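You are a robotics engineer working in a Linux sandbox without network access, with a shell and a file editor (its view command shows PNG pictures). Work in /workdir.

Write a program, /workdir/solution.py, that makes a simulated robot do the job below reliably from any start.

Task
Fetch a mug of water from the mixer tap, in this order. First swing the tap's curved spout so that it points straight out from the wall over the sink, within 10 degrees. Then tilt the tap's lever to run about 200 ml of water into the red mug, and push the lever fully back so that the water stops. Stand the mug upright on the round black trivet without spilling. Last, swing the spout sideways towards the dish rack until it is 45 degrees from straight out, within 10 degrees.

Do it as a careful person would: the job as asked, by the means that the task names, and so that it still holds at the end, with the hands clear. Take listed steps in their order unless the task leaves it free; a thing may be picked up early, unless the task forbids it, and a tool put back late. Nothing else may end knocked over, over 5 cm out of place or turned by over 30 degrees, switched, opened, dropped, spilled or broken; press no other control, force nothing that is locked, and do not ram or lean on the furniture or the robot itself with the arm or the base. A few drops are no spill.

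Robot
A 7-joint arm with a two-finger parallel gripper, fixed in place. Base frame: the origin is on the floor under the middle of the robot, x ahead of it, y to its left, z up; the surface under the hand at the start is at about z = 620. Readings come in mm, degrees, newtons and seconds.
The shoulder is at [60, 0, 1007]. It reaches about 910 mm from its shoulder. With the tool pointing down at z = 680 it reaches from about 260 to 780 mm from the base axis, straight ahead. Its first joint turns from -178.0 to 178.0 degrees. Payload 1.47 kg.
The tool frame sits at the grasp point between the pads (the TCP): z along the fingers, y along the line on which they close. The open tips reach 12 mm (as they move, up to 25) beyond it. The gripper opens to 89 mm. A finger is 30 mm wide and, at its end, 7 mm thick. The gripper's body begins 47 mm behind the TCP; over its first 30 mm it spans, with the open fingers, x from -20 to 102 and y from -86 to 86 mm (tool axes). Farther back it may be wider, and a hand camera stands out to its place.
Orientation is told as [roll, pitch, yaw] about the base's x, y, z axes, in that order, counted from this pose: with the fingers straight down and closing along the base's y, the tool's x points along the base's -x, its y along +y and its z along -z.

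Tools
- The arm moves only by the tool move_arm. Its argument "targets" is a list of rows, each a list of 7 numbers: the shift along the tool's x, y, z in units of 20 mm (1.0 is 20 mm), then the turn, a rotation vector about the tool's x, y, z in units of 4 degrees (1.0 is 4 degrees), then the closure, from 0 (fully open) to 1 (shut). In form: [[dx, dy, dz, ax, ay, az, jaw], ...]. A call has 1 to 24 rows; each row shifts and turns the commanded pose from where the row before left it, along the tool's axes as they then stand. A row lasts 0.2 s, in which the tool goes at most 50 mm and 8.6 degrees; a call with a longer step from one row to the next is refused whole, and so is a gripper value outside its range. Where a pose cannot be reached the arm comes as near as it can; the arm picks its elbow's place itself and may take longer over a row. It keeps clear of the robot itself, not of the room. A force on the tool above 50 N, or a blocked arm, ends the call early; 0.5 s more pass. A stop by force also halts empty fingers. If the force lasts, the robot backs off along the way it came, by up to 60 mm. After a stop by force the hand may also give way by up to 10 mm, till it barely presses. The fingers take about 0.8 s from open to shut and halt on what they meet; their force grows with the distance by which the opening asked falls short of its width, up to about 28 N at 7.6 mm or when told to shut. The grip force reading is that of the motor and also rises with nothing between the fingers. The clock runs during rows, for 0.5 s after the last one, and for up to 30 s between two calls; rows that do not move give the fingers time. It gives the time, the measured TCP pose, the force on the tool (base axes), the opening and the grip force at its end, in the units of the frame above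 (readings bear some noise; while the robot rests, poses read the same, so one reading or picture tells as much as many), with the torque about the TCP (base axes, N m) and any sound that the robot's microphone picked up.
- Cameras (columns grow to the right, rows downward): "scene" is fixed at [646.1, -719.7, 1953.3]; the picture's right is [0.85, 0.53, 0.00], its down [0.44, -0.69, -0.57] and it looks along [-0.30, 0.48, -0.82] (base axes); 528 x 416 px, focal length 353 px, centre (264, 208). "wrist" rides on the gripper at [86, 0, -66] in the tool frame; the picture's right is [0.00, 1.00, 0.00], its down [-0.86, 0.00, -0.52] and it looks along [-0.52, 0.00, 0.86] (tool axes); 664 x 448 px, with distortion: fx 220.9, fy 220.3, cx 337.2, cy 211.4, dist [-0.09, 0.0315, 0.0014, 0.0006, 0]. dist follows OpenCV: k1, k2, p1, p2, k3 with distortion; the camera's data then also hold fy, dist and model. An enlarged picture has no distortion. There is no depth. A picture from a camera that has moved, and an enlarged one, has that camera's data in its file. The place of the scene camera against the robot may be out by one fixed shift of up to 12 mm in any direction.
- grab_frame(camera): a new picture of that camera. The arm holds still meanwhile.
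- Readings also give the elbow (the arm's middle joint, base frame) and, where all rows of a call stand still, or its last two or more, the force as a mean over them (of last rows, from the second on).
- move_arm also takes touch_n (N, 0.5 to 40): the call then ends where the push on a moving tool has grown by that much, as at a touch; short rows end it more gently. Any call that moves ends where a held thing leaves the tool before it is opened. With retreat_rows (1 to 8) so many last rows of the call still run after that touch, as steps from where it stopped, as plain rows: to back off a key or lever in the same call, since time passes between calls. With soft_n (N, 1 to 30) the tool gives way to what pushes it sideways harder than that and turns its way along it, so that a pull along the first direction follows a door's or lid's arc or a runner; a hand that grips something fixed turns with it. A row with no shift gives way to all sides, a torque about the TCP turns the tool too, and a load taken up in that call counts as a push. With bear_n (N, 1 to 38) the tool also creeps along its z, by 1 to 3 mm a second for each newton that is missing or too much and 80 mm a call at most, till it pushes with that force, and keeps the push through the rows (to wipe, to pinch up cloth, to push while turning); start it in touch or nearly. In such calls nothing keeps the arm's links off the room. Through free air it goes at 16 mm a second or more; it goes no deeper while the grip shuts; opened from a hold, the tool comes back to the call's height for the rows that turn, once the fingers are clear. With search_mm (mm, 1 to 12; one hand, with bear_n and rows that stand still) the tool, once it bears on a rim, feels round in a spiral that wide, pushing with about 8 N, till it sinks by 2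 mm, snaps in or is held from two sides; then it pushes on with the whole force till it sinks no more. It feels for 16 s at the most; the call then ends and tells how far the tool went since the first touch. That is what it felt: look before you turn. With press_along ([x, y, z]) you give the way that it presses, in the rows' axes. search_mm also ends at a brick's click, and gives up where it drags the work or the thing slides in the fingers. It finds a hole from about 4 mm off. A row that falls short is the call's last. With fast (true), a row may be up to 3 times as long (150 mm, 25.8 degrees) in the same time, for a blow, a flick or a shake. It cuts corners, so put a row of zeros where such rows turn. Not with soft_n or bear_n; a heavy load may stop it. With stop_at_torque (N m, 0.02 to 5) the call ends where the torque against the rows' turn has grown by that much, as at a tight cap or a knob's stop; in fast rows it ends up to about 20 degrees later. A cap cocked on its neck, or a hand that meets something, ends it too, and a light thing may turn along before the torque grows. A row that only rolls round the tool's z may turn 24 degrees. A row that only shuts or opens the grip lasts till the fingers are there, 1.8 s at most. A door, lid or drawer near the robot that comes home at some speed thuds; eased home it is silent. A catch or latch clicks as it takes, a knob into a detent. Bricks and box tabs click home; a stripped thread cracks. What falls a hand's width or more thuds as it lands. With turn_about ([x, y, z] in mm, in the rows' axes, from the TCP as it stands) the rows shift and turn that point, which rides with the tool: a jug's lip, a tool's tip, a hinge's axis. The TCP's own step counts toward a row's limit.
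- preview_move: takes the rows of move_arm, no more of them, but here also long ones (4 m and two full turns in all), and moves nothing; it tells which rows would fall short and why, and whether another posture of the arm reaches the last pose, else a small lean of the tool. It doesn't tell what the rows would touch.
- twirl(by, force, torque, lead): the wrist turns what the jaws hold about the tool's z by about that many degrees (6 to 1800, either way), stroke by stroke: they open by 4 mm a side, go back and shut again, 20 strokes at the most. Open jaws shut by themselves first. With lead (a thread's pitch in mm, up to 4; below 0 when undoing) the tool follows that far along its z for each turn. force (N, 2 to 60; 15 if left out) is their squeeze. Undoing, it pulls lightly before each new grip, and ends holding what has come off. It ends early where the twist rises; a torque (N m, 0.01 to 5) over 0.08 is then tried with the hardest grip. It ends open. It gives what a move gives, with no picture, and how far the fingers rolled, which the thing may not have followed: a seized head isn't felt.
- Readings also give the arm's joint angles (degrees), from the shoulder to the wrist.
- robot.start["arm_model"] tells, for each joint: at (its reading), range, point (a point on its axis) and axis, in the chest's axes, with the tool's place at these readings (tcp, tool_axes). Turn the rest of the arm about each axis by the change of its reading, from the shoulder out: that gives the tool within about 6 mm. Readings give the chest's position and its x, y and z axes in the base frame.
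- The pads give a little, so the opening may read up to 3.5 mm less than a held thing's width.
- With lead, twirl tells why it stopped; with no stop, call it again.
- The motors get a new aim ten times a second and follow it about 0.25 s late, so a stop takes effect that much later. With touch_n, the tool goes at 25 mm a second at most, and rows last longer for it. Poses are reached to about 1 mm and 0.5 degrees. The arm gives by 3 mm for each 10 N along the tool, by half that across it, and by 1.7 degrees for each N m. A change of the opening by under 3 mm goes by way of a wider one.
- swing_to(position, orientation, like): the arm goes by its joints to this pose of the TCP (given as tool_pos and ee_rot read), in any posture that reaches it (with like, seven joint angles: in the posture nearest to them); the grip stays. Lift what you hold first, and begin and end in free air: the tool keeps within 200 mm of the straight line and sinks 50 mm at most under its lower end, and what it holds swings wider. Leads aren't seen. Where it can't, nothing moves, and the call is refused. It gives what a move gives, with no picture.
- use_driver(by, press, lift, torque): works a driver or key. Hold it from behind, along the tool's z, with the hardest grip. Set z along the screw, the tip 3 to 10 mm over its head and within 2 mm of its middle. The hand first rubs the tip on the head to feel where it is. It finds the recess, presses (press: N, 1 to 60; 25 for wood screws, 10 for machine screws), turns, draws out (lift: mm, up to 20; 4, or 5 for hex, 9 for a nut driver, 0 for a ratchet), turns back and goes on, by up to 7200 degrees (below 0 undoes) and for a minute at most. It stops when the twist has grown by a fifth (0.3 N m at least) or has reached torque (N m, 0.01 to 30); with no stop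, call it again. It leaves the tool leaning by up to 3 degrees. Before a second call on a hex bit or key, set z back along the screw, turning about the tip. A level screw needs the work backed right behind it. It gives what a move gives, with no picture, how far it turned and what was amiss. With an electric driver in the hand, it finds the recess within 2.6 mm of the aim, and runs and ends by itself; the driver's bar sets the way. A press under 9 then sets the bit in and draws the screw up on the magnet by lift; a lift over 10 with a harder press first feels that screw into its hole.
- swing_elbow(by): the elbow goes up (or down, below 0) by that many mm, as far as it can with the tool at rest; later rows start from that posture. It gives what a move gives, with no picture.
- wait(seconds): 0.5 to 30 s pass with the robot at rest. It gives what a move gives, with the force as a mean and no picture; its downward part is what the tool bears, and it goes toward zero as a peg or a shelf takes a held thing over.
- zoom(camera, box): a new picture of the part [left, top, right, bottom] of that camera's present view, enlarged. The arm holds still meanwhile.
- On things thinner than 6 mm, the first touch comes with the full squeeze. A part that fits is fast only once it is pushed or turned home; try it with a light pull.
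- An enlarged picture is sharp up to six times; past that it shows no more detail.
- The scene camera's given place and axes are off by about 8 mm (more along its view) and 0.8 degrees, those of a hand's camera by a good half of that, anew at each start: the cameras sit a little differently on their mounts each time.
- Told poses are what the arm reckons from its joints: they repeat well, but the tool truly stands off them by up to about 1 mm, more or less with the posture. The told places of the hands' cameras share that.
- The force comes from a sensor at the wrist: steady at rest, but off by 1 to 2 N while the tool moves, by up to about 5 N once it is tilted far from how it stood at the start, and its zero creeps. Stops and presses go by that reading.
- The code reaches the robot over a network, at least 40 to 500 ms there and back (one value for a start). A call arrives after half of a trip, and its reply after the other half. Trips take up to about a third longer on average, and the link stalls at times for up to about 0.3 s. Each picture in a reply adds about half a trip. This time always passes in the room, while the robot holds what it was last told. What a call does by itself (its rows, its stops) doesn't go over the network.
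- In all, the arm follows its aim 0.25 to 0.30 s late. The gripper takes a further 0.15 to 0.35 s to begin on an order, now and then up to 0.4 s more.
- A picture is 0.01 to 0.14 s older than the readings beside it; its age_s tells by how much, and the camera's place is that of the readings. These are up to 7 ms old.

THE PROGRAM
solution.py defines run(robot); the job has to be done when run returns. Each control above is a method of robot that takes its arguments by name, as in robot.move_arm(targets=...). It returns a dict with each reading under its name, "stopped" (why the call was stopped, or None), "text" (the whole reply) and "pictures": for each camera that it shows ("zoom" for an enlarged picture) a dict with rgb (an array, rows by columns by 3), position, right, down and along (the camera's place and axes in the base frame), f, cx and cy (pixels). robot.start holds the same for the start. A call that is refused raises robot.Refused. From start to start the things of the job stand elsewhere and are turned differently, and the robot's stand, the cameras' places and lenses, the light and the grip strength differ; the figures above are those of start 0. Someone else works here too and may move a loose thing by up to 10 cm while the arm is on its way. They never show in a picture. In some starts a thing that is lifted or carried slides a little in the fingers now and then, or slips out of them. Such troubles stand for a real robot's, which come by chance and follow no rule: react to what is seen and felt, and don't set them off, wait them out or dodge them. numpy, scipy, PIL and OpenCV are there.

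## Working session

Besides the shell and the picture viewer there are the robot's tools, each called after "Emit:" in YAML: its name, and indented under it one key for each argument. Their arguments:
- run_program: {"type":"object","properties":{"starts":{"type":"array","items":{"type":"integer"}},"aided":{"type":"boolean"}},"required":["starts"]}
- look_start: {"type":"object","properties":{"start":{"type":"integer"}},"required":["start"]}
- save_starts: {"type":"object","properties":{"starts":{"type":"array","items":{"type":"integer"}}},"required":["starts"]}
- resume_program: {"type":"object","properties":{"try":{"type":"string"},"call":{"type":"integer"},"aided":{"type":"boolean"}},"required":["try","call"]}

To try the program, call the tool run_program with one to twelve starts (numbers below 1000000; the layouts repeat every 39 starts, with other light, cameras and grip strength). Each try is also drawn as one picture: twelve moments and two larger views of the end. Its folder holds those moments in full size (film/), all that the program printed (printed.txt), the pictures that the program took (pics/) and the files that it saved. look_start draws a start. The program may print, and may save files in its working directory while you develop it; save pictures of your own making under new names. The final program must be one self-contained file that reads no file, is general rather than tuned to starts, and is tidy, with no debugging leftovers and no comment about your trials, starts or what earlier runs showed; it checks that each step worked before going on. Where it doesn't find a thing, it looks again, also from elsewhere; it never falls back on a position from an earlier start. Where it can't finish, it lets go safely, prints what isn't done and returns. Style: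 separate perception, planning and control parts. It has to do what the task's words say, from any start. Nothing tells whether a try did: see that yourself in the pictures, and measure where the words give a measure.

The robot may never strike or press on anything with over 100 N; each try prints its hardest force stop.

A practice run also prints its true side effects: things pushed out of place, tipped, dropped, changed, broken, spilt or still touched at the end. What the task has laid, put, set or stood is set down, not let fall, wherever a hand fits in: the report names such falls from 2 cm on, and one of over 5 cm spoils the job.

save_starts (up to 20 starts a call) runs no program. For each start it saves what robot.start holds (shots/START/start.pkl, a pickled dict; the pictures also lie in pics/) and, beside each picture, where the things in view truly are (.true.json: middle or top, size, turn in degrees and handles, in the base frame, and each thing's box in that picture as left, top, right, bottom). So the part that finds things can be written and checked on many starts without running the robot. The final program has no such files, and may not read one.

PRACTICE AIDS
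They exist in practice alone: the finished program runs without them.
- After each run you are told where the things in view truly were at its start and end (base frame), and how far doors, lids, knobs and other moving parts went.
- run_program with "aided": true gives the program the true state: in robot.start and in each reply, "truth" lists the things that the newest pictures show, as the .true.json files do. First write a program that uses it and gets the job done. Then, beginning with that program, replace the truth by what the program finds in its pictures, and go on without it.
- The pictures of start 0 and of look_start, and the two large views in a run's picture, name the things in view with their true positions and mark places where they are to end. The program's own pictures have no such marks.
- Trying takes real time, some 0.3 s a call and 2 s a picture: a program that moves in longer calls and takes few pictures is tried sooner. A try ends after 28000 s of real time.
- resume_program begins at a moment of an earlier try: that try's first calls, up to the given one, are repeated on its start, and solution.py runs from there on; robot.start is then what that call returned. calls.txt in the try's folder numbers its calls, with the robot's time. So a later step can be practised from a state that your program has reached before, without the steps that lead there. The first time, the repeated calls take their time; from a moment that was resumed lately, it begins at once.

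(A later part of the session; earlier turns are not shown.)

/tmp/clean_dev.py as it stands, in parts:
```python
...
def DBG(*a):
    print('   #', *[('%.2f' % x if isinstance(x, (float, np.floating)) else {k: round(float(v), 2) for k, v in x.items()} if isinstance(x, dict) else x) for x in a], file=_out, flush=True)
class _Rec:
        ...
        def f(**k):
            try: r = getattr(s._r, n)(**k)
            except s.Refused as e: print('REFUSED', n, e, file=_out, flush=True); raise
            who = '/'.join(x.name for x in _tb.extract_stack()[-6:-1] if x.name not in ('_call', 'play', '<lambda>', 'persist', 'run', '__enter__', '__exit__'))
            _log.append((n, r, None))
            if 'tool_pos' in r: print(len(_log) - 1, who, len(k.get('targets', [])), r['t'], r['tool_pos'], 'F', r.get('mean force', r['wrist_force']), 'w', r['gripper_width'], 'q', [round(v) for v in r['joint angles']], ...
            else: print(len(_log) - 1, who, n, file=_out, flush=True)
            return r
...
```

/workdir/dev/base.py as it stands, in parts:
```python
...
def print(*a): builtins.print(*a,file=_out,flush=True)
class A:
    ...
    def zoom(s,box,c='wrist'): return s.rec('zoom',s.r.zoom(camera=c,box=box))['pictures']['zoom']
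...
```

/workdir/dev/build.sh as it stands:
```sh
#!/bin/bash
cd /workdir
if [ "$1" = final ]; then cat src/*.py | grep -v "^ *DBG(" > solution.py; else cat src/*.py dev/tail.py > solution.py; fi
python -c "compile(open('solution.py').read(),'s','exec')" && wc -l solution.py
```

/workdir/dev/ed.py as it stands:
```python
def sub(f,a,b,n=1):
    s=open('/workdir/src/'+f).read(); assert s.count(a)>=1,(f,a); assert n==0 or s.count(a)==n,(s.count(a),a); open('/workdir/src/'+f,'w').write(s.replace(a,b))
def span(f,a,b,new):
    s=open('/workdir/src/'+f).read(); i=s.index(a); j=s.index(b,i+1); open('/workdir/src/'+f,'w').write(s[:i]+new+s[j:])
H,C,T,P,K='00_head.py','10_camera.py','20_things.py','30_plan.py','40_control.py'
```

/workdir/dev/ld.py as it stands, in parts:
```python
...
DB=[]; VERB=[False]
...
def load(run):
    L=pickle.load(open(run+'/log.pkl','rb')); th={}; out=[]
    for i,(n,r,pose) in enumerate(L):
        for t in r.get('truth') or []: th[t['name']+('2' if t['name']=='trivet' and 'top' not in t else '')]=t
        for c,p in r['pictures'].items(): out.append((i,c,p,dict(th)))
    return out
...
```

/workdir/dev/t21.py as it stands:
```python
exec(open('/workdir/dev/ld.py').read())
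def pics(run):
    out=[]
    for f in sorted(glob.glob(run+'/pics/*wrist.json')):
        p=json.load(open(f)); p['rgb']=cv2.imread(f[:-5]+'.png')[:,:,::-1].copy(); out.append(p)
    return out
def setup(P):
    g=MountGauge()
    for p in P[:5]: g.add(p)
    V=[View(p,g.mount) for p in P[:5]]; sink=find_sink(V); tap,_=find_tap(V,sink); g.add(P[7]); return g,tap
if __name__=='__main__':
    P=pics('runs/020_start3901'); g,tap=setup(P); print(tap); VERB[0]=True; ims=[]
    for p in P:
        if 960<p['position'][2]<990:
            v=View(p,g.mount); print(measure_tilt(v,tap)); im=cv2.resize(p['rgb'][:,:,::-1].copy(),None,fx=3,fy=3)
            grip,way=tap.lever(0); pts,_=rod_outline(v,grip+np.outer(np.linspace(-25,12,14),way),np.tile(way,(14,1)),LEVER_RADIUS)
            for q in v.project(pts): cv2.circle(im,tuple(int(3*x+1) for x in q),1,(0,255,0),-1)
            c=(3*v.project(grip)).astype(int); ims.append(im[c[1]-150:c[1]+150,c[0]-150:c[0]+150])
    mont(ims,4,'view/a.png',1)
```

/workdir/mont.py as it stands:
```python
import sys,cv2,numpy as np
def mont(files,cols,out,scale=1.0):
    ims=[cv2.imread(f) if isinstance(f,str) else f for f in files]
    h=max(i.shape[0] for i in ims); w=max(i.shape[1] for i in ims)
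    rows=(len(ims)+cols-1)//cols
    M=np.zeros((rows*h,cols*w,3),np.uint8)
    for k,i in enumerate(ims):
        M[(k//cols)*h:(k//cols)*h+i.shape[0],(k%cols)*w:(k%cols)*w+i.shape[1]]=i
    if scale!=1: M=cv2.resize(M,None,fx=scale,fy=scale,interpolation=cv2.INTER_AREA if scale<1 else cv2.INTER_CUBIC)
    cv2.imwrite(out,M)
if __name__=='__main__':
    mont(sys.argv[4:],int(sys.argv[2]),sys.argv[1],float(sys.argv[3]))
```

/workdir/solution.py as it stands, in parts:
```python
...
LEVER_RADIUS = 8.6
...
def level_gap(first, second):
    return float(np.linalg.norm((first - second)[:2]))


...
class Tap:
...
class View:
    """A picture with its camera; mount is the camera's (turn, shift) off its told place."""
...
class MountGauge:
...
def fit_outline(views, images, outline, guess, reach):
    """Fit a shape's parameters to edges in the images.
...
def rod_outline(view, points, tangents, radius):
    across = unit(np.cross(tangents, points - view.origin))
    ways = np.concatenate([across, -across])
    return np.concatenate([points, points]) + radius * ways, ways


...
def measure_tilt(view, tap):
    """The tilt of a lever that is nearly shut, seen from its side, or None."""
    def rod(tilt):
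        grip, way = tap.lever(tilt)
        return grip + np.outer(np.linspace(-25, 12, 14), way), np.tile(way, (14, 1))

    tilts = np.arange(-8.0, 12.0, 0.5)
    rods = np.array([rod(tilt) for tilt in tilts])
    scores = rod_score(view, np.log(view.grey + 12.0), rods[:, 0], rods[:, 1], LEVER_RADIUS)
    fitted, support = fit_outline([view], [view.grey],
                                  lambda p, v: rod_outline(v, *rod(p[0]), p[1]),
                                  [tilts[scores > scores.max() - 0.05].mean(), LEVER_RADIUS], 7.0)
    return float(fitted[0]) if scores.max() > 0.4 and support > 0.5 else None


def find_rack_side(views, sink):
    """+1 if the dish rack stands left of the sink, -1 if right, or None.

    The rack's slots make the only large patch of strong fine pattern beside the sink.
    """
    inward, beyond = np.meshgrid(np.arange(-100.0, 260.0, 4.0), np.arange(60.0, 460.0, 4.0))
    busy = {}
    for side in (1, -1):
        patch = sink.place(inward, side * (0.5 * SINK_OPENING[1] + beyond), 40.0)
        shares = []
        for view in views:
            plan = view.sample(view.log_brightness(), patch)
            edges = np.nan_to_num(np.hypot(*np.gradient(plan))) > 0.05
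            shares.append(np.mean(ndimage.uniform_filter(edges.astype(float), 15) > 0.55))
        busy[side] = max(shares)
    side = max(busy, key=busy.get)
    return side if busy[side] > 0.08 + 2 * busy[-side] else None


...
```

View /workdir/view/a.png

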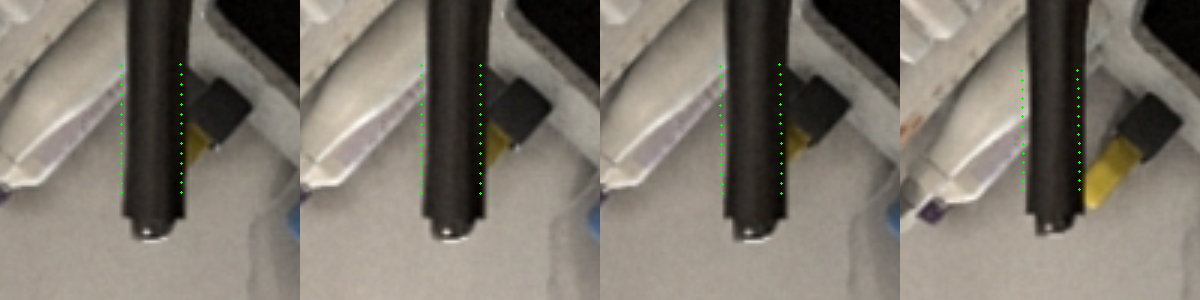

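```bash
cd /workdir && cp solution.py /tmp/final_020.py && python - <<'E'
exec(open('dev/ed.py').read())
span(T,'    tilts = np.arange(-8.0, 12.0, 0.5)','def find_rack_side(','''    def fit_from(tilt):
        return fit_outline([view], [view.grey], lambda p, v: rod_outline(v, *rod(p[0]), p[1]),
                           [tilt, LEVER_RADIUS], 5.0)

    (tilt, radius), support = max(map(fit_from, np.arange(-6.0, 12.0, 1.5)), key=lambda fit: fit[1])
    DBG('tilt', 1.0, np.array([tilt, radius]), support)
    return float(tilt) if support > 0.65 and abs(radius - LEVER_RADIUS) < 1.5 else None


''')
E
cat > dev/t22.py <<'E'
__name__='x'; exec(open('/workdir/dev/t21.py').read())
for run in sorted(glob.glob('runs/01[78]_*')+glob.glob('runs/020_*')):
    P=pics(run); g,tap=setup(P); out=[]; off=[]
    for p in P:
        if 960<p['position'][2]<990 and level_gap(np.array(p['position']),tap.foot)<280:
            v=View(p,g.mount); t0=time.time(); t=measure_tilt(v,tap); dt=time.time()-t0; out.append('%s(r%.1f s%.2f)'%(t and round(t,2),DB[-1][2][1],DB[-1][3]))
    for d in (-3,3,8):
        class T2(Tap):
            def lever(s,tilt): return Tap.lever(s,tilt-d)
        t=measure_tilt(v,T2(tap.foot,tap.facing)); off.append(t and round(t-d,2))
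    print(run[5:],*out,off,'%.2fs'%dt)
E
python dev/t22.py
```

```text
017_start14 0.96(r8.4 s1.00) 1.07(r8.6 s1.00) 0.8(r8.4 s0.96) [0.8, 0.8, 0.8] 0.18s
017_start17 1.54(r8.9 s1.00) 1.55(r8.9 s1.00) 1.51(r8.9 s0.96) [1.51, 1.51, 1.51] 0.19s
017_start19 1.26(r8.9 s0.93) 1.27(r8.9 s0.96) 1.19(r8.5 s0.89) [1.19, 1.19, 1.18] 0.21s
017_start22 0.47(r8.7 s1.00) 0.44(r8.8 s1.00) 0.47(r8.7 s1.00) [0.47, 0.47, 0.47] 0.18s
017_start25 0.83(r8.7 s0.96) 0.82(r8.7 s0.96) 0.94(r8.6 s0.96) [0.94, 0.94, 0.94] 0.17s
017_start26 1.39(r8.7 s1.00) 1.38(r8.7 s1.00) 1.34(r8.8 s0.96) [1.34, 1.34, 1.35] 0.14s
017_start27 1.44(r8.8 s0.96) 1.45(r8.8 s0.96) 1.34(r8.8 s0.96) [1.34, 1.34, 1.34] 0.17s
017_start28 1.16(r8.7 s0.96) 1.18(r8.6 s0.93) 1.1(r8.7 s0.96) [1.1, 1.1, 1.1] 0.18s
017_start29 1.3(r8.8 s0.96) 1.35(r8.7 s0.96) 1.2(r8.9 s0.93) [1.2, 1.2, 1.2] 0.15s
017_start30 -0.54(r8.8 s1.00) -0.53(r8.8 s1.00) -0.36(r8.6 s0.96) [-0.36, -0.36, -0.36] 0.17s
017_start31 0.44(r8.4 s1.00) 0.4(r8.5 s1.00) 0.48(r8.6 s1.00) [0.48, 0.48, 0.48] 0.14s
017_start32 0.16(r8.7 s1.00) 0.16(r8.7 s1.00) 0.23(r8.7 s1.00) [0.23, 0.23, 0.23] 0.16s
018_start1003 0.58(r8.3 s1.00) 0.62(r8.4 s1.00) 0.59(r8.3 s1.00) [0.59, 0.59, 0.59] 0.17s
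018_start2017 1.28(r8.4 s1.00) 1.26(r8.4 s1.00) 1.16(r8.4 s0.96) [1.16, 1.16, 1.16] 0.16s
018_start3025 1.15(r8.6 s1.00) 1.19(r8.7 s1.00) 1.2(r8.5 s0.93) [1.2, 1.2, 1.2] 0.18s
018_start33 0.45(r8.5 s1.00) 0.42(r8.6 s1.00) 0.49(r8.6 s1.00) [0.49, 0.49, 0.49] 0.16s
018_start34 2.19(r8.8 s0.93) 2.18(r9.0 s0.86) 2.21(r9.0 s0.82) [2.21, 2.21, 2.2] 0.23s
018_start36 0.99(r8.6 s0.96) 0.97(r8.5 s0.96) 0.84(r8.5 s0.96) [0.84, 0.84, 0.85] 0.15s
018_start37 -1.01(r8.6 s1.00) -1.05(r8.5 s1.00) -1.06(r8.7 s1.00) [-1.06, -1.06, -1.06] 0.18s
018_start38 1.27(r8.8 s1.00) 1.26(r8.7 s0.96) 1.3(r8.7 s0.96) [1.3, 1.3, 1.3] 0.18s
018_start40004 1.47(r9.0 s0.96) 1.48(r9.0 s0.96) 1.4(r8.9 s1.00) [1.4, 1.4, 1.4] 0.16s
018_start50005 1.32(r8.7 s1.00) 1.31(r8.7 s1.00) 1.51(r8.6 s0.96) [1.51, 1.51, 1.51] 0.16s
018_start600006 0.45(r8.7 s1.00) 0.47(r8.8 s1.00) 0.63(r8.8 s1.00) [0.63, 0.63, 0.63] 0.16s
018_start64 0.64(r8.5 s0.96) 0.68(r8.5 s0.96) 0.63(r8.5 s1.00) [0.63, 0.63, 0.63] 0.16s
020_start11703 0.44(r8.6 s1.00) 0.41(r8.5 s1.00) 0.64(r8.4 s1.00) [0.64, 0.64, 0.64] 0.16s
020_start15604 1.25(r8.8 s0.96) 1.29(r8.8 s0.96) 1.45(r8.8 s1.00) [1.45, 1.45, 1.45] 0.15s
020_start19505 1.03(r8.4 s0.96) 1.04(r8.5 s0.96) 0.78(r8.5 s0.96) [0.78, 0.78, 0.78] 0.17s
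020_start23406 0.54(r8.5 s0.93) 0.49(r8.5 s0.96) 0.58(r8.7 s1.00) [0.58, 0.58, 0.57] 0.20s
020_start27307 1.4(r8.7 s0.96) 1.4(r8.7 s0.96) 1.3(r8.7 s0.96) [1.3, 1.3, 1.3] 0.17s
020_start31208 0.67(r8.7 s0.96) 0.72(r8.7 s0.89) 0.85(r8.6 s0.79) [0.85, 0.85, 0.85] 0.18s
020_start35109 0.41(r8.8 s1.00) 0.42(r8.8 s1.00) 0.36(r8.7 s1.00) [0.36, 0.36, 0.36] 0.15s
020_start3901 0.88(r8.6 s0.96) 0.93(r8.6 s1.00) 0.93(r8.6 s0.86) 1.26(r8.6 s0.93) [1.26, 1.26, 1.26] 0.17s
020_start39010 1.99(r8.8 s0.93) 2.03(r8.8 s0.93) 1.91(r8.8 s0.93) [1.91, 1.91, 1.91] 0.16s
020_start42925 -0.04(r8.8 s1.00) -0.06(r8.8 s1.00) -0.12(r8.9 s1.00) [-0.12, -0.12, -0.12] 0.15s
020_start46800 2.07(r8.5 s0.93) 2.11(r8.5 s0.93) 2.17(r8.7 s0.93) [2.17, 2.17, 2.17] 0.17s
020_start7802 -0.53(r8.7 s0.96) -0.53(r8.7 s0.96) -0.58(r8.7 s1.00) [-0.58, -0.58, -0.58] 0.18s
```

```bash
cd /workdir && sed -i 's/support > 0.65 and abs(radius/support > 0.6 and abs(radius/' src/20_things.py && dev/build.sh final && grep -c DBG solution.py; sed -n '/^def measure_tilt/,/^def find_rack/p' solution.py; md5sum solution.py
```

```text
1299 solution.py
0
def measure_tilt(view, tap):
    """The tilt of a lever that is nearly shut, seen from its side, or None."""
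    def rod(tilt):
        grip, way = tap.lever(tilt)
        return grip + np.outer(np.linspace(-25, 12, 14), way), np.tile(way, (14, 1))

    def fit_from(tilt):
        return fit_outline([view], [view.grey], lambda p, v: rod_outline(v, *rod(p[0]), p[1]),
                           [tilt, LEVER_RADIUS], 5.0)

    (tilt, radius), support = max(map(fit_from, np.arange(-6.0, 12.0, 1.5)), key=lambda fit: fit[1])
    return float(tilt) if support > 0.6 and abs(radius - LEVER_RADIUS) < 1.5 else None


def find_rack_side(views, sink):
00f591951216924e71df20d3e0ad89f3  solution.py
```

Emit:
run_program:
  starts: [78000,117001,156003,195004,234005,273006,312014,351017,429019,468034,507036,546038]

```text
start 78000: the program ran to its end; ended at 207 s after 118 calls; force stops 0; side effects: none; picture: runs/021_start78000/film.png
truly, at the start (base frame, mm): tap spout middle [665.0, 227.0, 1127.0], turned to -40.0 degrees (shut 0.0, open 60.0); mug middle [235.0, -477.0, 893.0], turned -179.0 degrees; trivet top [290.0, -630.0, 864.0], turned -90.0 degrees; peg jaw middle [440.0, -175.0, 965.0], turned to -1.8 degrees (shut -12.0, open 22.0); clothes peg middle [440.0, -176.0, 950.0], turned -90.0 degrees; brown cloth middle [580.0, -202.0, 926.0], its own corners [[454.0, -223.0, 900.0], [704.0, -226.0, 902.0], [703.0, -194.0, 871.0], [457.0, -197.0, 876.0]], 26% lying open; beige cloth middle [277.0, -295.0, 848.0], its own corners [[154.0, -205.0, 821.0], [188.0, -431.0, 850.0], [401.0, -381.0, 848.0], [357.0, -159.0, 850.0]], 99% lying open; dotted bowl middle [494.0, -362.0, 901.0], turned -90.0 degrees
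truly, at the end (base frame, mm): tap spout middle [669.0, 120.0, 1127.0], turned to 44.5 degrees (shut 0.0, open 60.0); mug middle [276.0, -618.0, 911.0], turned 137.0 degrees; peg jaw middle [440.0, -175.0, 965.0], turned to -1.8 degrees (shut -12.0, open 22.0); clothes peg middle [440.0, -176.0, 950.0], turned -90.0 degrees; first sink socket switch middle [765.0, -66.0, 1542.0], turned to 0.0 degrees (shut 0.0, open 16.0); hand soap pump middle [749.0, -87.0, 1008.0], slid to -0.0 (shut 0.0, open 12.0); bottle wash pump middle [744.0, -153.0, 1008.0], slid to -0.0 (shut 0.0, open 12.0); brown cloth middle [580.0, -202.0, 926.0], its own corners [[454.0, -223.0, 900.0], [704.0, -226.0, 902.0], [703.0, -194.0, 871.0], [457.0, -197.0, 876.0]], 26% lying open; second sink socket switch middle [765.0, -172.0, 1550.0], turned to 0.0 degrees (shut 0.0, open 16.0); clear plastic tub middle [595.0, -301.0, 921.0], turned -90.0 degrees
truly, parts that move: tap spout turns from 0 (shut) to 60 (open) degrees: -40 at the start, -40 to 44.5 on the way, 44.5 at the end; peg jaw turns from -12 (shut) to 22 (open) degrees: -1.8 at the start, -1.8 to -1.8 on the way, -1.8 at the end; first sink socket switch turns from 0 (shut) to 16 (open) degrees: 0 at the start, 0 to 0 on the way, 0 at the end; hand soap pump slides from 0 (shut) to 12 (open) mm: -0 at the start, -0 to -0 on the way, -0 at the end; bottle wash pump slides from 0 (shut) to 12 (open) mm: -0 at the start, -0 to -0 on the way, -0 at the end; second sink socket switch turns from 0 (shut) to 16 (open) degrees: 0 at the start, 0 to 0 on the way, 0 at the end; scouring cream flip cap turns from 0 (shut) to 150 (open) degrees: -0 at the start, -0 to -0 on the way, -0 at the end; dish soap pump slides from 0 (shut) to 12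 (open) mm: -0 at the start, -0 to -0 on the way, -0 at the end
Done: about 202 ml in the mug, spout 45 degrees towards the rack.

start 117001: the program ran to its end; ended at 227 s after 120 calls; force stops 0; side effects: none; picture: runs/021_start117001/film.png
truly, at the start (base frame, mm): tap spout middle [665.0, 227.0, 1127.0], turned to -40.0 degrees (shut 0.0, open 60.0); mug middle [223.0, -485.0, 893.0], turned 177.0 degrees; trivet top [290.0, -630.0, 864.0], turned -90.0 degrees; peg jaw middle [440.0, -175.0, 965.0], turned to -1.8 degrees (shut -12.0, open 22.0); clothes peg middle [440.0, -176.0, 950.0], turned -90.0 degrees
truly, at the end (base frame, mm): tap spout middle [670.0, 120.0, 1127.0], turned to 44.6 degrees (shut 0.0, open 60.0); mug middle [284.0, -628.0, 911.0], turned 136.0 degrees; peg jaw middle [440.0, -175.0, 965.0], turned to -1.8 degrees (shut -12.0, open 22.0); clothes peg middle [440.0, -176.0, 950.0], turned -90.0 degrees; hand soap pump middle [749.0, -87.0, 1008.0], slid to -0.0 (shut 0.0, open 12.0); bottle wash pump middle [744.0, -153.0, 1008.0], slid to -0.0 (shut 0.0, open 12.0); brown cloth middle [580.0, -202.0, 926.0], its own corners [[454.0, -223.0, 900.0], [704.0, -226.0, 902.0], [703.0, -194.0, 871.0], [457.0, -197.0, 876.0]], 26% lying open
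truly, parts that move: tap spout turns from 0 (shut) to 60 (open) degrees: -40 at the start, -40.2 to 44.6 on the way, 44.6 at the end; peg jaw turns from -12 (shut) to 22 (open) degrees: -1.8 at the start, -1.8 to -1.8 on the way, -1.8 at the end; hand soap pump slides from 0 (shut) to 12 (open) mm: -0 at the start, -0 to -0 on the way, -0 at the end; bottle wash pump slides from 0 (shut) to 12 (open) mm: -0 at the start, -0 to -0 on the way, -0 at the end; scouring cream flip cap turns from 0 (shut) to 150 (open) degrees: -0 at the start, -0 to -0 on the way, -0 at the end; dish soap pump slides from 0 (shut) to 12 (open) mm: -0 at the start, -0 to -0 on the way, -0 at the end; tap lever turns from 0 (shut) to 30 (open) degrees: 0 at the start, 0 to 12.7 on the way, -0 at the end; spray trigger turns from 0 (shut) to 26 (open) degrees: -0 at the start, -0 to -0 on the way, -0 at the end
Done: about 192 ml in the mug, spout 45 degrees towards the rack.

start 156003: the program ran to its end; ended at 218 s after 122 calls; force stops 0; side effects: none; picture: runs/021_start156003/film.png
truly, at the start (base frame, mm): tap spout middle [665.0, 127.0, 1127.0], turned to -40.0 degrees (shut 0.0, open 60.0); mug middle [334.0, -582.0, 893.0], turned 3.0 degrees; trivet top [290.0, -730.0, 864.0], turned -90.0 degrees; peg jaw middle [440.0, -275.0, 965.0], turned to -1.8 degrees (shut -12.0, open 22.0); clothes peg middle [440.0, -276.0, 950.0], turned -90.0 degrees; beige cloth middle [277.0, -395.0, 848.0], its own corners [[154.0, -305.0, 821.0], [188.0, -531.0, 850.0], [401.0, -481.0, 848.0], [357.0, -259.0, 850.0]], 99% lying open
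truly, at the end (base frame, mm): tap spout middle [669.0, 20.0, 1127.0], turned to 44.6 degrees (shut 0.0, open 60.0); mug middle [304.0, -741.0, 911.0], turned -47.0 degrees; peg jaw middle [440.0, -275.0, 965.0], turned to -1.8 degrees (shut -12.0, open 22.0); clothes peg middle [440.0, -276.0, 950.0], turned -90.0 degrees; first sink socket switch middle [765.0, -166.0, 1542.0], turned to 0.0 degrees (shut 0.0, open 16.0); hand soap pump middle [749.0, -187.0, 1008.0], slid to -0.0 (shut 0.0, open 12.0); bottle wash pump middle [744.0, -253.0, 1008.0], slid to -0.0 (shut 0.0, open 12.0); second sink socket switch middle [765.0, -272.0, 1550.0], turned to 0.0 degrees (shut 0.0, open 16.0); brown cloth middle [580.0, -302.0, 926.0], its own corners [[454.0, -323.0, 900.0], [704.0, -326.0, 902.0], [703.0, -294.0, 871.0], [457.0, -297.0, 876.0]], 26% lying open
truly, parts that move: tap spout turns from 0 (shut) to 60 (open) degrees: -40 at the start, -40.8 to 44.6 on the way, 44.6 at the end; peg jaw turns from -12 (shut) to 22 (open) degrees: -1.8 at the start, -1.8 to -1.8 on the way, -1.8 at the end; hand soap pump slides from 0 (shut) to 12 (open) mm: -0 at the start, -0 to -0 on the way, -0 at the end; bottle wash pump slides from 0 (shut) to 12 (open) mm: -0 at the start, -0 to -0 on the way, -0 at the end; first sink socket switch turns from 0 (shut) to 16 (open) degrees: 0 at the start, 0 to 0 on the way, 0 at the end; scouring cream flip cap turns from 0 (shut) to 150 (open) degrees: -0 at the start, -0 to -0 on the way, -0 at the end; dish soap pump slides from 0 (shut) to 12 (open) mm: -0 at the start, -0 to -0 on the way, -0 at the end; tap lever turns from 0 (shut) to 30 (open) degrees: 0 at the start, 0 to 13.7 on the way, 0 at the end
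Done: about 202 ml in the mug, spout 44 degrees towards the rack.

start 195004: the program ran to its end; ended at 211 s after 117 calls; force stops 0; side effects: none; picture: runs/021_start195004/film.png
truly, at the start (base frame, mm): tap spout middle [715.0, 227.0, 1127.0], turned to -40.0 degrees (shut 0.0, open 60.0); mug middle [330.0, -508.0, 894.0], turned -90.0 degrees; trivet top [340.0, -630.0, 864.0], turned -90.0 degrees; peg jaw middle [490.0, -175.0, 965.0], turned to -1.8 degrees (shut -12.0, open 22.0); clothes peg middle [490.0, -176.0, 950.0], turned -90.0 degrees
truly, at the end (base frame, mm): tap spout middle [720.0, 120.0, 1127.0], turned to 45.0 degrees (shut 0.0, open 60.0); mug middle [340.0, -645.0, 911.0], turned -93.0 degrees; peg jaw middle [490.0, -175.0, 965.0], turned to -1.8 degrees (shut -12.0, open 22.0); clothes peg middle [490.0, -176.0, 950.0], turned -90.0 degrees; first sink socket switch middle [815.0, -66.0, 1542.0], turned to 0.0 degrees (shut 0.0, open 16.0); hand soap pump middle [799.0, -87.0, 1008.0], slid to -0.0 (shut 0.0, open 12.0); bottle wash pump middle [794.0, -153.0, 1008.0], slid to -0.0 (shut 0.0, open 12.0); brown cloth middle [630.0, -202.0, 926.0], its own corners [[504.0, -223.0, 900.0], [754.0, -226.0, 902.0], [753.0, -194.0, 871.0], [507.0, -197.0, 876.0]], 26% lying open
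truly, parts that move: tap spout turns from 0 (shut) to 60 (open) degrees: -40 at the start, -40.3 to 45 on the way, 45 at the end; peg jaw turns from -12 (shut) to 22 (open) degrees: -1.8 at the start, -1.8 to -1.8 on the way, -1.8 at the end; hand soap pump slides from 0 (shut) to 12 (open) mm: -0 at the start, -0 to -0 on the way, -0 at the end; bottle wash pump slides from 0 (shut) to 12 (open) mm: -0 at the start, -0 to -0 on the way, -0 at the end; first sink socket switch turns from 0 (shut) to 16 (open) degrees: 0 at the start, 0 to 0 on the way, 0 at the end; scouring cream flip cap turns from 0 (shut) to 150 (open) degrees: -0 at the start, -0 to -0 on the way, -0 at the end; dish soap pump slides from 0 (shut) to 12 (open) mm: -0 at the start, -0 to -0 on the way, -0 at the end; tap lever turns from 0 (shut) to 30 (open) degrees: 0 at the start, 0 to 13.9 on the way, -0 at the end
Done: about 187 ml in the mug, spout 45 degrees towards the rack.

start 234005: the program ran to its end; ended at 224 s after 133 calls; force stops 0; side effects: none; picture: runs/021_start234005/film.png
truly, at the start (base frame, mm): tap spout middle [715.0, 127.0, 1127.0], turned to -40.0 degrees (shut 0.0, open 60.0); mug middle [330.0, -608.0, 894.0], turned -90.0 degrees; trivet top [340.0, -730.0, 864.0], turned -90.0 degrees; peg jaw middle [490.0, -275.0, 965.0], turned to -1.8 degrees (shut -12.0, open 22.0); clothes peg middle [490.0, -276.0, 950.0], turned -90.0 degrees
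truly, at the end (base frame, mm): tap spout middle [720.0, 20.0, 1127.0], turned to 44.7 degrees (shut 0.0, open 60.0); mug middle [340.0, -749.0, 911.0], turned -95.0 degrees; peg jaw middle [490.0, -275.0, 965.0], turned to -1.8 degrees (shut -12.0, open 22.0); clothes peg middle [490.0, -276.0, 950.0], turned -90.0 degrees; first sink socket switch middle [815.0, -166.0, 1542.0], turned to 0.0 degrees (shut 0.0, open 16.0); hand soap pump middle [799.0, -187.0, 1008.0], slid to -0.0 (shut 0.0, open 12.0); bottle wash pump middle [794.0, -253.0, 1008.0], slid to -0.0 (shut 0.0, open 12.0); brown cloth middle [630.0, -302.0, 926.0], its own corners [[504.0, -323.0, 900.0], [754.0, -326.0, 902.0], [753.0, -294.0, 871.0], [507.0, -297.0, 876.0]], 26% lying open; second sink socket switch middle [815.0, -272.0, 1550.0], turned to 0.0 degrees (shut 0.0, open 16.0); clear plastic tub middle [645.0, -401.0, 921.0], turned -90.0 degrees
truly, parts that move: tap spout turns from 0 (shut) to 60 (open) degrees: -40 at the start, -40 to 44.7 on the way, 44.7 at the end; peg jaw turns from -12 (shut) to 22 (open) degrees: -1.8 at the start, -1.8 to -1.8 on the way, -1.8 at the end; hand soap pump slides from 0 (shut) to 12 (open) mm: -0 at the start, -0 to -0 on the way, -0 at the end; bottle wash pump slides from 0 (shut) to 12 (open) mm: -0 at the start, -0 to -0 on the way, -0 at the end; first sink socket switch turns from 0 (shut) to 16 (open) degrees: 0 at the start, 0 to 0 on the way, 0 at the end; second sink socket switch turns from 0 (shut) to 16 (open) degrees: 0 at the start, 0 to 0 on the way, 0 at the end; scouring cream flip cap turns from 0 (shut) to 150 (open) degrees: -0 at the start, -0 to -0 on the way, -0 at the end; dish soap pump slides from 0 (shut) to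 12 (open) mm: -0 at the start, -0 to -0 on the way, -0 at the end
Done: about 200 ml in the mug, spout 45 degrees towards the rack.

start 273006: the program ran to its end; ended at 210 s after 117 calls; force stops 0; side effects: none; picture: runs/021_start273006/film.png
truly, at the start (base frame, mm): tap spout middle [765.0, 177.0, 1127.0], turned to -40.0 degrees (shut 0.0, open 60.0); mug middle [380.0, -558.0, 894.0], turned -90.0 degrees; trivet top [390.0, -680.0, 864.0], turned -90.0 degrees; clear plastic bag middle [448.0, 537.0, 1016.0]; round cleaning brush middle [397.0, 537.0, 993.0], turned -90.0 degrees
truly, at the end (base frame, mm): tap spout middle [769.0, 70.0, 1127.0], turned to 44.4 degrees (shut 0.0, open 60.0); mug middle [390.0, -697.0, 911.0], turned -90.0 degrees; peg jaw middle [540.0, -225.0, 965.0], turned to -1.8 degrees (shut -12.0, open 22.0); clothes peg middle [540.0, -226.0, 950.0], turned -90.0 degrees; first sink socket switch middle [865.0, -116.0, 1542.0], turned to 0.0 degrees (shut 0.0, open 16.0); hand soap pump middle [849.0, -137.0, 1008.0], slid to -0.0 (shut 0.0, open 12.0); bottle wash pump middle [844.0, -203.0, 1008.0], slid to -0.0 (shut 0.0, open 12.0); brown cloth middle [680.0, -252.0, 926.0], its own corners [[554.0, -273.0, 900.0], [804.0, -276.0, 902.0], [803.0, -244.0, 871.0], [557.0, -247.0, 876.0]], 26% lying open; second sink socket switch middle [865.0, -222.0, 1550.0], turned to 0.0 degrees (shut 0.0, open 16.0); clear plastic tub middle [695.0, -351.0, 921.0], turned -90.0 degrees
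truly, parts that move: tap spout turns from 0 (shut) to 60 (open) degrees: -40 at the start, -40 to 44.4 on the way, 44.4 at the end; peg jaw turns from -12 (shut) to 22 (open) degrees: -1.8 at the start, -1.8 to -1.8 on the way, -1.8 at the end; hand soap pump slides from 0 (shut) to 12 (open) mm: -0 at the start, -0 to -0 on the way, -0 at the end; bottle wash pump slides from 0 (shut) to 12 (open) mm: -0 at the start, -0 to -0 on the way, -0 at the end; first sink socket switch turns from 0 (shut) to 16 (open) degrees: 0 at the start, 0 to 0 on the way, 0 at the end; second sink socket switch turns from 0 (shut) to 16 (open) degrees: 0 at the start, 0 to 0 on the way, 0 at the end; scouring cream flip cap turns from 0 (shut) to 150 (open) degrees: -0 at the start, -0 to -0 on the way, -0 at the end; dish soap pump slides from 0 (shut) to 12 (open) mm: -0 at the start, -0 to -0 on the way, -0 at the end
Done: about 194 ml in the mug, spout 45 degrees towards the rack.

start 312014: the program ran to its end; ended at 197 s after 115 calls; force stops 0; side effects: none; picture: runs/021_start312014/film.png
truly, at the start (base frame, mm): tap spout middle [665.0, 177.0, 1127.0], turned to -40.0 degrees (shut 0.0, open 60.0); mug middle [280.0, -558.0, 894.0], turned -90.0 degrees; trivet top [290.0, -680.0, 864.0], turned -90.0 degrees; clear plastic bag middle [348.0, 537.0, 1016.0]; round cleaning brush middle [297.0, 537.0, 993.0], turned -90.0 degrees
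truly, at the end (base frame, mm): tap spout middle [670.0, 70.0, 1127.0], turned to 44.8 degrees (shut 0.0, open 60.0); mug middle [287.0, -698.0, 911.0], turned -94.0 degrees; peg jaw middle [440.0, -225.0, 965.0], turned to -1.8 degrees (shut -12.0, open 22.0); clothes peg middle [440.0, -226.0, 950.0], turned -90.0 degrees; first sink socket switch middle [765.0, -116.0, 1542.0], turned to 0.0 degrees (shut 0.0, open 16.0); hand soap pump middle [749.0, -137.0, 1008.0], slid to -0.0 (shut 0.0, open 12.0); bottle wash pump middle [744.0, -203.0, 1008.0], slid to -0.0 (shut 0.0, open 12.0); brown cloth middle [580.0, -252.0, 926.0], its own corners [[454.0, -273.0, 900.0], [704.0, -276.0, 902.0], [703.0, -244.0, 871.0], [457.0, -247.0, 876.0]], 26% lying open; second sink socket switch middle [765.0, -222.0, 1550.0], turned to 0.0 degrees (shut 0.0, open 16.0); clear plastic tub middle [595.0, -351.0, 921.0], turned -90.0 degrees
truly, parts that move: tap spout turns from 0 (shut) to 60 (open) degrees: -40 at the start, -40 to 44.8 on the way, 44.8 at the end; peg jaw turns from -12 (shut) to 22 (open) degrees: -1.8 at the start, -1.8 to -1.8 on the way, -1.8 at the end; first sink socket switch turns from 0 (shut) to 16 (open) degrees: 0 at the start, 0 to 0 on the way, 0 at the end; hand soap pump slides from 0 (shut) to 12 (open) mm: -0 at the start, -0 to -0 on the way, -0 at the end; bottle wash pump slides from 0 (shut) to 12 (open) mm: -0 at the start, -0 to -0 on the way, -0 at the end; second sink socket switch turns from 0 (shut) to 16 (open) degrees: 0 at the start, 0 to 0 on the way, 0 at the end; scouring cream flip cap turns from 0 (shut) to 150 (open) degrees: -0 at the start, -0 to -0 on the way, -0 at the end; dish soap pump slides from 0 (shut) to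 12 (open) mm: -0 at the start, -0 to -0 on the way, -0 at the end
Done: about 204 ml in the mug, spout 45 degrees towards the rack.

start 351017: the program ran to its end; ended at 205 s after 117 calls; force stops 0; side effects: none; picture: runs/021_start351017/film.png
truly, at the start (base frame, mm): tap spout middle [665.0, 227.0, 1127.0], turned to -40.0 degrees (shut 0.0, open 60.0); mug middle [280.0, -508.0, 894.0], turned -90.0 degrees; trivet top [290.0, -630.0, 864.0], turned -90.0 degrees; peg jaw middle [440.0, -175.0, 965.0], turned to -1.8 degrees (shut -12.0, open 22.0); clothes peg middle [440.0, -176.0, 950.0], turned -90.0 degrees; brown cloth middle [580.0, -202.0, 926.0], its own corners [[454.0, -223.0, 900.0], [704.0, -226.0, 902.0], [703.0, -194.0, 871.0], [457.0, -197.0, 876.0]], 26% lying open; dotted bowl middle [494.0, -362.0, 901.0], turned -90.0 degrees; clear plastic tub middle [595.0, -301.0, 921.0], turned -90.0 degrees; beige cloth middle [277.0, -295.0, 848.0], its own corners [[154.0, -205.0, 821.0], [188.0, -431.0, 850.0], [401.0, -381.0, 848.0], [357.0, -159.0, 850.0]], 99% lying open
truly, at the end (base frame, mm): tap spout middle [670.0, 120.0, 1127.0], turned to 44.7 degrees (shut 0.0, open 60.0); mug middle [286.0, -648.0, 911.0], turned -96.0 degrees; peg jaw middle [440.0, -175.0, 965.0], turned to -1.8 degrees (shut -12.0, open 22.0); clothes peg middle [440.0, -176.0, 950.0], turned -90.0 degrees; first sink socket switch middle [765.0, -66.0, 1542.0], turned to 0.0 degrees (shut 0.0, open 16.0); hand soap pump middle [749.0, -87.0, 1008.0], slid to -0.0 (shut 0.0, open 12.0); bottle wash pump middle [744.0, -153.0, 1008.0], slid to -0.0 (shut 0.0, open 12.0); brown cloth middle [580.0, -202.0, 926.0], its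 own corners [[454.0, -223.0, 900.0], [704.0, -226.0, 902.0], [703.0, -194.0, 871.0], [457.0, -197.0, 876.0]], 26% lying open; second sink socket switch middle [765.0, -172.0, 1550.0], turned to 0.0 degrees (shut 0.0, open 16.0)
truly, parts that move: tap spout turns from 0 (shut) to 60 (open) degrees: -40 at the start, -40 to 44.7 on the way, 44.7 at the end; peg jaw turns from -12 (shut) to 22 (open) degrees: -1.8 at the start, -1.8 to -1.8 on the way, -1.8 at the end; first sink socket switch turns from 0 (shut) to 16 (open) degrees: 0 at the start, 0 to 0 on the way, 0 at the end; hand soap pump slides from 0 (shut) to 12 (open) mm: -0 at the start, -0 to -0 on the way, -0 at the end; bottle wash pump slides from 0 (shut) to 12 (open) mm: -0 at the start, -0 to -0 on the way, -0 at the end; second sink socket switch turns from 0 (shut) to 16 (open) degrees: 0 at the start, 0 to 0 on the way, 0 at the end; scouring cream flip cap turns from 0 (shut) to 150 (open) degrees: -0 at the start, -0 to -0 on the way, -0 at the end; dish soap pump slides from 0 (shut) to 12 (open) mm: -0 at the start, -0 to -0 on the way, -0 at the end
Done: about 202 ml in the mug, spout 45 degrees towards the rack.

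start 429019: the program ran to its end; ended at 210 s after 116 calls; force stops 0; side effects: none; picture: runs/021_start429019/film.png
truly, at the start (base frame, mm): tap spout middle [665.0, 177.0, 1127.0], turned to -40.0 degrees (shut 0.0, open 60.0); mug middle [280.0, -558.0, 894.0], turned -90.0 degrees; trivet top [290.0, -680.0, 864.0], turned -90.0 degrees; peg jaw middle [440.0, -225.0, 965.0], turned to -1.8 degrees (shut -12.0, open 22.0); clothes peg middle [440.0, -226.0, 950.0], turned -90.0 degrees; brown cloth middle [580.0, -252.0, 926.0], its own corners [[454.0, -273.0, 900.0], [704.0, -276.0, 902.0], [703.0, -244.0, 871.0], [457.0, -247.0, 876.0]], 26% lying open
truly, at the end (base frame, mm): tap spout middle [670.0, 70.0, 1127.0], turned to 44.7 degrees (shut 0.0, open 60.0); mug middle [291.0, -697.0, 911.0], turned -94.0 degrees; peg jaw middle [440.0, -225.0, 965.0], turned to -1.8 degrees (shut -12.0, open 22.0); clothes peg middle [440.0, -226.0, 950.0], turned -90.0 degrees; first sink socket switch middle [765.0, -116.0, 1542.0], turned to 0.0 degrees (shut 0.0, open 16.0); hand soap pump middle [749.0, -137.0, 1008.0], slid to -0.0 (shut 0.0, open 12.0); bottle wash pump middle [744.0, -203.0, 1008.0], slid to -0.0 (shut 0.0, open 12.0); brown cloth middle [580.0, -252.0, 926.0], its own corners [[454.0, -273.0, 900.0], [704.0, -276.0, 902.0], [703.0, -244.0, 871.0], [457.0, -247.0, 876.0]], 26% lying open; second sink socket switch middle [765.0, -222.0, 1550.0], turned to 0.0 degrees (shut 0.0, open 16.0); clear plastic tub middle [595.0, -351.0, 921.0], turned -90.0 degrees
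truly, parts that move: tap spout turns from 0 (shut) to 60 (open) degrees: -40 at the start, -40 to 44.7 on the way, 44.7 at the end; peg jaw turns from -12 (shut) to 22 (open) degrees: -1.8 at the start, -1.8 to -1.8 on the way, -1.8 at the end; first sink socket switch turns from 0 (shut) to 16 (open) degrees: 0 at the start, 0 to 0 on the way, 0 at the end; hand soap pump slides from 0 (shut) to 12 (open) mm: -0 at the start, -0 to -0 on the way, -0 at the end; bottle wash pump slides from 0 (shut) to 12 (open) mm: -0 at the start, -0 to -0 on the way, -0 at the end; second sink socket switch turns from 0 (shut) to 16 (open) degrees: 0 at the start, 0 to 0 on the way, 0 at the end; scouring cream flip cap turns from 0 (shut) to 150 (open) degrees: -0 at the start, -0 to -0 on the way, -0 at the end; dish soap pump slides from 0 (shut) to 12 (open) mm: -0 at the start, -0 to -0 on the way, -0 at the end
Done: about 208 ml in the mug, spout 45 degrees towards the rack.

start 468034: the program ran to its end; ended at 228 s after 115 calls; force stops 0; side effects: none; picture: runs/021_start468034/film.png
truly, at the start (base frame, mm): tap spout middle [665.0, 177.0, 1127.0], turned to -40.0 degrees (shut 0.0, open 60.0); mug middle [280.0, -558.0, 894.0], turned -90.0 degrees; trivet top [290.0, -680.0, 864.0], turned -90.0 degrees; peg jaw middle [440.0, -225.0, 965.0], turned to -1.8 degrees (shut -12.0, open 22.0); clothes peg middle [440.0, -226.0, 950.0], turned -90.0 degrees
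truly, at the end (base frame, mm): tap spout middle [670.0, 70.0, 1127.0], turned to 44.6 degrees (shut 0.0, open 60.0); mug middle [288.0, -696.0, 911.0], turned -94.0 degrees; peg jaw middle [440.0, -225.0, 965.0], turned to -1.8 degrees (shut -12.0, open 22.0); clothes peg middle [440.0, -226.0, 950.0], turned -90.0 degrees; first sink socket switch middle [765.0, -116.0, 1542.0], turned to 0.0 degrees (shut 0.0, open 16.0); hand soap pump middle [749.0, -137.0, 1008.0], slid to -0.0 (shut 0.0, open 12.0); bottle wash pump middle [744.0, -203.0, 1008.0], slid to -0.0 (shut 0.0, open 12.0); brown cloth middle [580.0, -252.0, 926.0], its own corners [[454.0, -273.0, 900.0], [704.0, -276.0, 902.0], [703.0, -244.0, 871.0], [457.0, -247.0, 876.0]], 26% lying open; second sink socket switch middle [765.0, -222.0, 1550.0], turned to 0.0 degrees (shut 0.0, open 16.0); clear plastic tub middle [595.0, -351.0, 921.0], turned -90.0 degrees
truly, parts that move: tap spout turns from 0 (shut) to 60 (open) degrees: -40 at the start, -40 to 44.6 on the way, 44.6 at the end; peg jaw turns from -12 (shut) to 22 (open) degrees: -1.8 at the start, -1.8 to -1.8 on the way, -1.8 at the end; first sink socket switch turns from 0 (shut) to 16 (open) degrees: 0 at the start, 0 to 0 on the way, 0 at the end; hand soap pump slides from 0 (shut) to 12 (open) mm: -0 at the start, -0 to -0 on the way, -0 at the end; bottle wash pump slides from 0 (shut) to 12 (open) mm: -0 at the start, -0 to -0 on the way, -0 at the end; second sink socket switch turns from 0 (shut) to 16 (open) degrees: 0 at the start, 0 to 0 on the way, 0 at the end; scouring cream flip cap turns from 0 (shut) to 150 (open) degrees: -0 at the start, -0 to -0 on the way, -0 at the end; dish soap pump slides from 0 (shut) to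 12 (open) mm: -0 at the start, -0 to -0 on the way, -0 at the end
Done: about 192 ml in the mug, spout 45 degrees towards the rack.

start 507036: the program ran to its end; ended at 208 s after 116 calls; force stops 0; side effects: none; picture: runs/021_start507036/film.png
truly, at the start (base frame, mm): tap spout middle [665.0, 177.0, 1127.0], turned to -40.0 degrees (shut 0.0, open 60.0); mug middle [280.0, -558.0, 894.0], turned -90.0 degrees; trivet top [290.0, -680.0, 864.0], turned -90.0 degrees; peg jaw middle [440.0, -225.0, 965.0], turned to -1.8 degrees (shut -12.0, open 22.0); clothes peg middle [440.0, -226.0, 950.0], turned -90.0 degrees
truly, at the end (base frame, mm): tap spout middle [669.0, 70.0, 1127.0], turned to 44.5 degrees (shut 0.0, open 60.0); mug middle [288.0, -697.0, 911.0], turned -97.0 degrees; peg jaw middle [440.0, -225.0, 965.0], turned to -1.8 degrees (shut -12.0, open 22.0); clothes peg middle [440.0, -226.0, 950.0], turned -90.0 degrees; hand soap pump middle [749.0, -137.0, 1008.0], slid to -0.0 (shut 0.0, open 12.0); bottle wash pump middle [744.0, -203.0, 1008.0], slid to -0.0 (shut 0.0, open 12.0); brown cloth middle [580.0, -252.0, 926.0], its own corners [[454.0, -273.0, 900.0], [704.0, -276.0, 902.0], [703.0, -244.0, 871.0], [457.0, -247.0, 876.0]], 26% lying open; clear plastic tub middle [595.0, -351.0, 921.0], turned -90.0 degrees
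truly, parts that move: tap spout turns from 0 (shut) to 60 (open) degrees: -40 at the start, -40 to 44.5 on the way, 44.5 at the end; peg jaw turns from -12 (shut) to 22 (open) degrees: -1.8 at the start, -1.8 to -1.8 on the way, -1.8 at the end; hand soap pump slides from 0 (shut) to 12 (open) mm: -0 at the start, -0 to -0 on the way, -0 at the end; bottle wash pump slides from 0 (shut) to 12 (open) mm: -0 at the start, -0 to -0 on the way, -0 at the end; scouring cream flip cap turns from 0 (shut) to 150 (open) degrees: -0 at the start, -0 to -0 on the way, -0 at the end; dish soap pump slides from 0 (shut) to 12 (open) mm: -0 at the start, -0 to -0 on the way, -0 at the end; tap lever turns from 0 (shut) to 30 (open) degrees: 0 at the start, 0 to 14 on the way, -0 at the end; spray trigger turns from 0 (shut) to 26 (open) degrees: -0 at the start, -0 to -0 on the way, -0 at the end
Done: about 208 ml in the mug, spout 45 degrees towards the rack.

start 546038: the program ran to its end; ended at 201 s after 116 calls; force stops 0; side effects: none; picture: runs/021_start546038/film.png
truly, at the start (base frame, mm): tap spout middle [665.0, 177.0, 1127.0], turned to -40.0 degrees (shut 0.0, open 60.0); mug middle [280.0, -558.0, 894.0], turned -90.0 degrees; trivet top [290.0, -680.0, 864.0], turned -90.0 degrees; peg jaw middle [440.0, -225.0, 965.0], turned to -1.8 degrees (shut -12.0, open 22.0); clothes peg middle [440.0, -226.0, 950.0], turned -90.0 degrees; beige cloth middle [277.0, -345.0, 848.0], its own corners [[154.0, -255.0, 821.0], [188.0, -481.0, 850.0], [401.0, -431.0, 848.0], [357.0, -209.0, 850.0]], 99% lying open; brown cloth middle [580.0, -252.0, 926.0], its own corners [[454.0, -273.0, 900.0], [704.0, -276.0, 902.0], [703.0, -244.0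, 871.0], [457.0, -247.0, 876.0]], 26% lying open; dotted bowl middle [494.0, -412.0, 901.0], turned -90.0 degrees
truly, at the end (base frame, mm): tap spout middle [670.0, 70.0, 1127.0], turned to 45.0 degrees (shut 0.0, open 60.0); mug middle [288.0, -697.0, 911.0], turned -94.0 degrees; peg jaw middle [440.0, -225.0, 965.0], turned to -1.8 degrees (shut -12.0, open 22.0); clothes peg middle [440.0, -226.0, 950.0], turned -90.0 degrees; first sink socket switch middle [765.0, -116.0, 1542.0], turned to 0.0 degrees (shut 0.0, open 16.0); hand soap pump middle [749.0, -137.0, 1008.0], slid to -0.0 (shut 0.0, open 12.0); bottle wash pump middle [744.0, -203.0, 1008.0], slid to -0.0 (shut 0.0, open 12.0); second sink socket switch middle [765.0, -222.0, 1550.0], turned to 0.0 degrees (shut 0.0, open 16.0); brown cloth middle [580.0, -252.0, 926.0], its own corners [[454.0, -273.0, 900.0], [704.0, -276.0, 902.0], [703.0, -244.0, 871.0], [457.0, -247.0, 876.0]], 26% lying open; clear plastic tub middle [595.0, -351.0, 921.0], turned -90.0 degrees
truly, parts that move: tap spout turns from 0 (shut) to 60 (open) degrees: -40 at the start, -40 to 45 on the way, 45 at the end; peg jaw turns from -12 (shut) to 22 (open) degrees: -1.8 at the start, -1.8 to -1.8 on the way, -1.8 at the end; first sink socket switch turns from 0 (shut) to 16 (open) degrees: 0 at the start, 0 to 0 on the way, 0 at the end; hand soap pump slides from 0 (shut) to 12 (open) mm: -0 at the start, -0 to -0 on the way, -0 at the end; bottle wash pump slides from 0 (shut) to 12 (open) mm: -0 at the start, -0 to -0 on the way, -0 at the end; second sink socket switch turns from 0 (shut) to 16 (open) degrees: 0 at the start, 0 to 0 on the way, 0 at the end; scouring cream flip cap turns from 0 (shut) to 150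 (open) degrees: -0 at the start, -0 to -0 on the way, -0 at the end; dish soap pump slides from 0 (shut) to 12 (open) mm: -0 at the start, -0 to -0 on the way, -0 at the end
Done: about 200 ml in the mug, spout 45 degrees towards the rack.
```

```bash
cd /workdir && md5sum solution.py runs/021_start78000/solution.py; for r in runs/021_*; do echo -n "${r#runs/021_start}: $(ls $r/pics | grep -c 'zoom.png') $(ls $r/pics | grep -c 'wrist.png'); "; done; echo; python - <<'E'
import glob,json,cv2,sys,numpy as np
sys.path.append('/workdir')
from mont import mont
for r in ('234005','156003','117001'):
    print(r,' '.join(f.split('/')[-1][:5]+str([round(x) for x in json.load(open(f))['position']]).replace(' ','') for f in sorted(glob.glob('runs/021_start%s/pics/*.json'%r))[8:-2] if 'scene' not in f))
ims=[]
for r in sorted(glob.glob('/workdir/runs/021_*')):
    z=cv2.imread(sorted(glob.glob(r+'/pics/*zoom.png'))[-1]); f=cv2.imread(sorted(glob.glob(r+'/film/*.png'))[-1])
    im=np.hstack([cv2.resize(f[:,130:480],(168,200)),cv2.resize(z,(296,200))]); cv2.putText(im,r.split('start')[1],(5,22),0,.6,(0,255,0),2); ims.append(im)
mont(ims,3,'/workdir/view/a.png',1)
E
```

```text
00f591951216924e71df20d3e0ad89f3  solution.py
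00f591951216924e71df20d3e0ad89f3  runs/021_start78000/solution.py
117001: 13 20; 156003: 13 20; 195004: 12 20; 234005: 14 22; 273006: 12 20; 312014: 12 20; 351017: 12 20; 429019: 12 20; 468034: 12 20; 507036: 12 20; 546038: 12 20; 78000: 13 20; 
234005 032_w[300,-521,1340] 033_w[300,-521,1340] 034_z[300,-521,1340] 038_z[348,-629,1112] 039_z[348,-629,1111] 040_z[348,-629,1111] 049_w[348,-629,1072] 055_w[376,-552,1113] 056_z[376,-552,1113] 060_z[362,-597,1111] 069_w[361,-598,1072] 076_w[571,114,844] 089_z[570,116,885] 094_w[667,-119,977] 095_w[667,-119,977] 109_w[668,-119,979] 114_z[570,115,887] 115_z[570,115,887] 116_z[570,115,887] 117_z[570,115,887] 118_z[570,115,887] 126_w[569,115,846] 133_w[358,-630,1071] 134_w[358,-630,1071] 143_z[358,-770,1128] 144_z[358,-770,1128] 147_w[313,-659,1342]
156003 033_w[288,-514,1343] 034_w[288,-514,1343] 035_z[288,-514,1343] 039_z[334,-622,1111] 043_z[357,-599,1110] 044_z[357,-599,1110] 047_z[355,-601,1112] 056_w[358,-599,1070] 063_w[520,120,843] 074_z[521,119,886] 080_w[619,-117,978] 081_w[619,-117,978] 096_w[618,-117,977] 101_z[521,116,887] 102_z[521,116,887] 103_z[521,116,887] 104_z[521,116,887] 105_z[521,116,887] 113_w[520,115,844] 120_w[304,-628,1071] 121_w[304,-628,1071] 131_z[308,-768,1130] 132_z[308,-768,1130] 136_w[271,-653,1340]
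117001 033_w[216,-409,1343] 034_w[216,-409,1343] 035_z[216,-409,1343] 039_z[255,-525,1112] 043_z[277,-505,1112] 044_z[277,-505,1112] 045_z[277,-505,1112] 054_w[277,-506,1070] 061_w[519,216,845] 073_z[520,215,886] 078_w[617,-18,978] 079_w[617,-18,978] 094_w[619,-18,980] 099_z[521,226,886] 100_z[521,226,886] 101_z[521,226,886] 102_z[521,226,886] 103_z[521,226,886] 111_w[521,226,845] 118_w[302,-530,1069] 119_w[302,-530,1069] 129_z[306,-669,1130] 130_z[306,-669,1130] 134_w[266,-557,1341]
```

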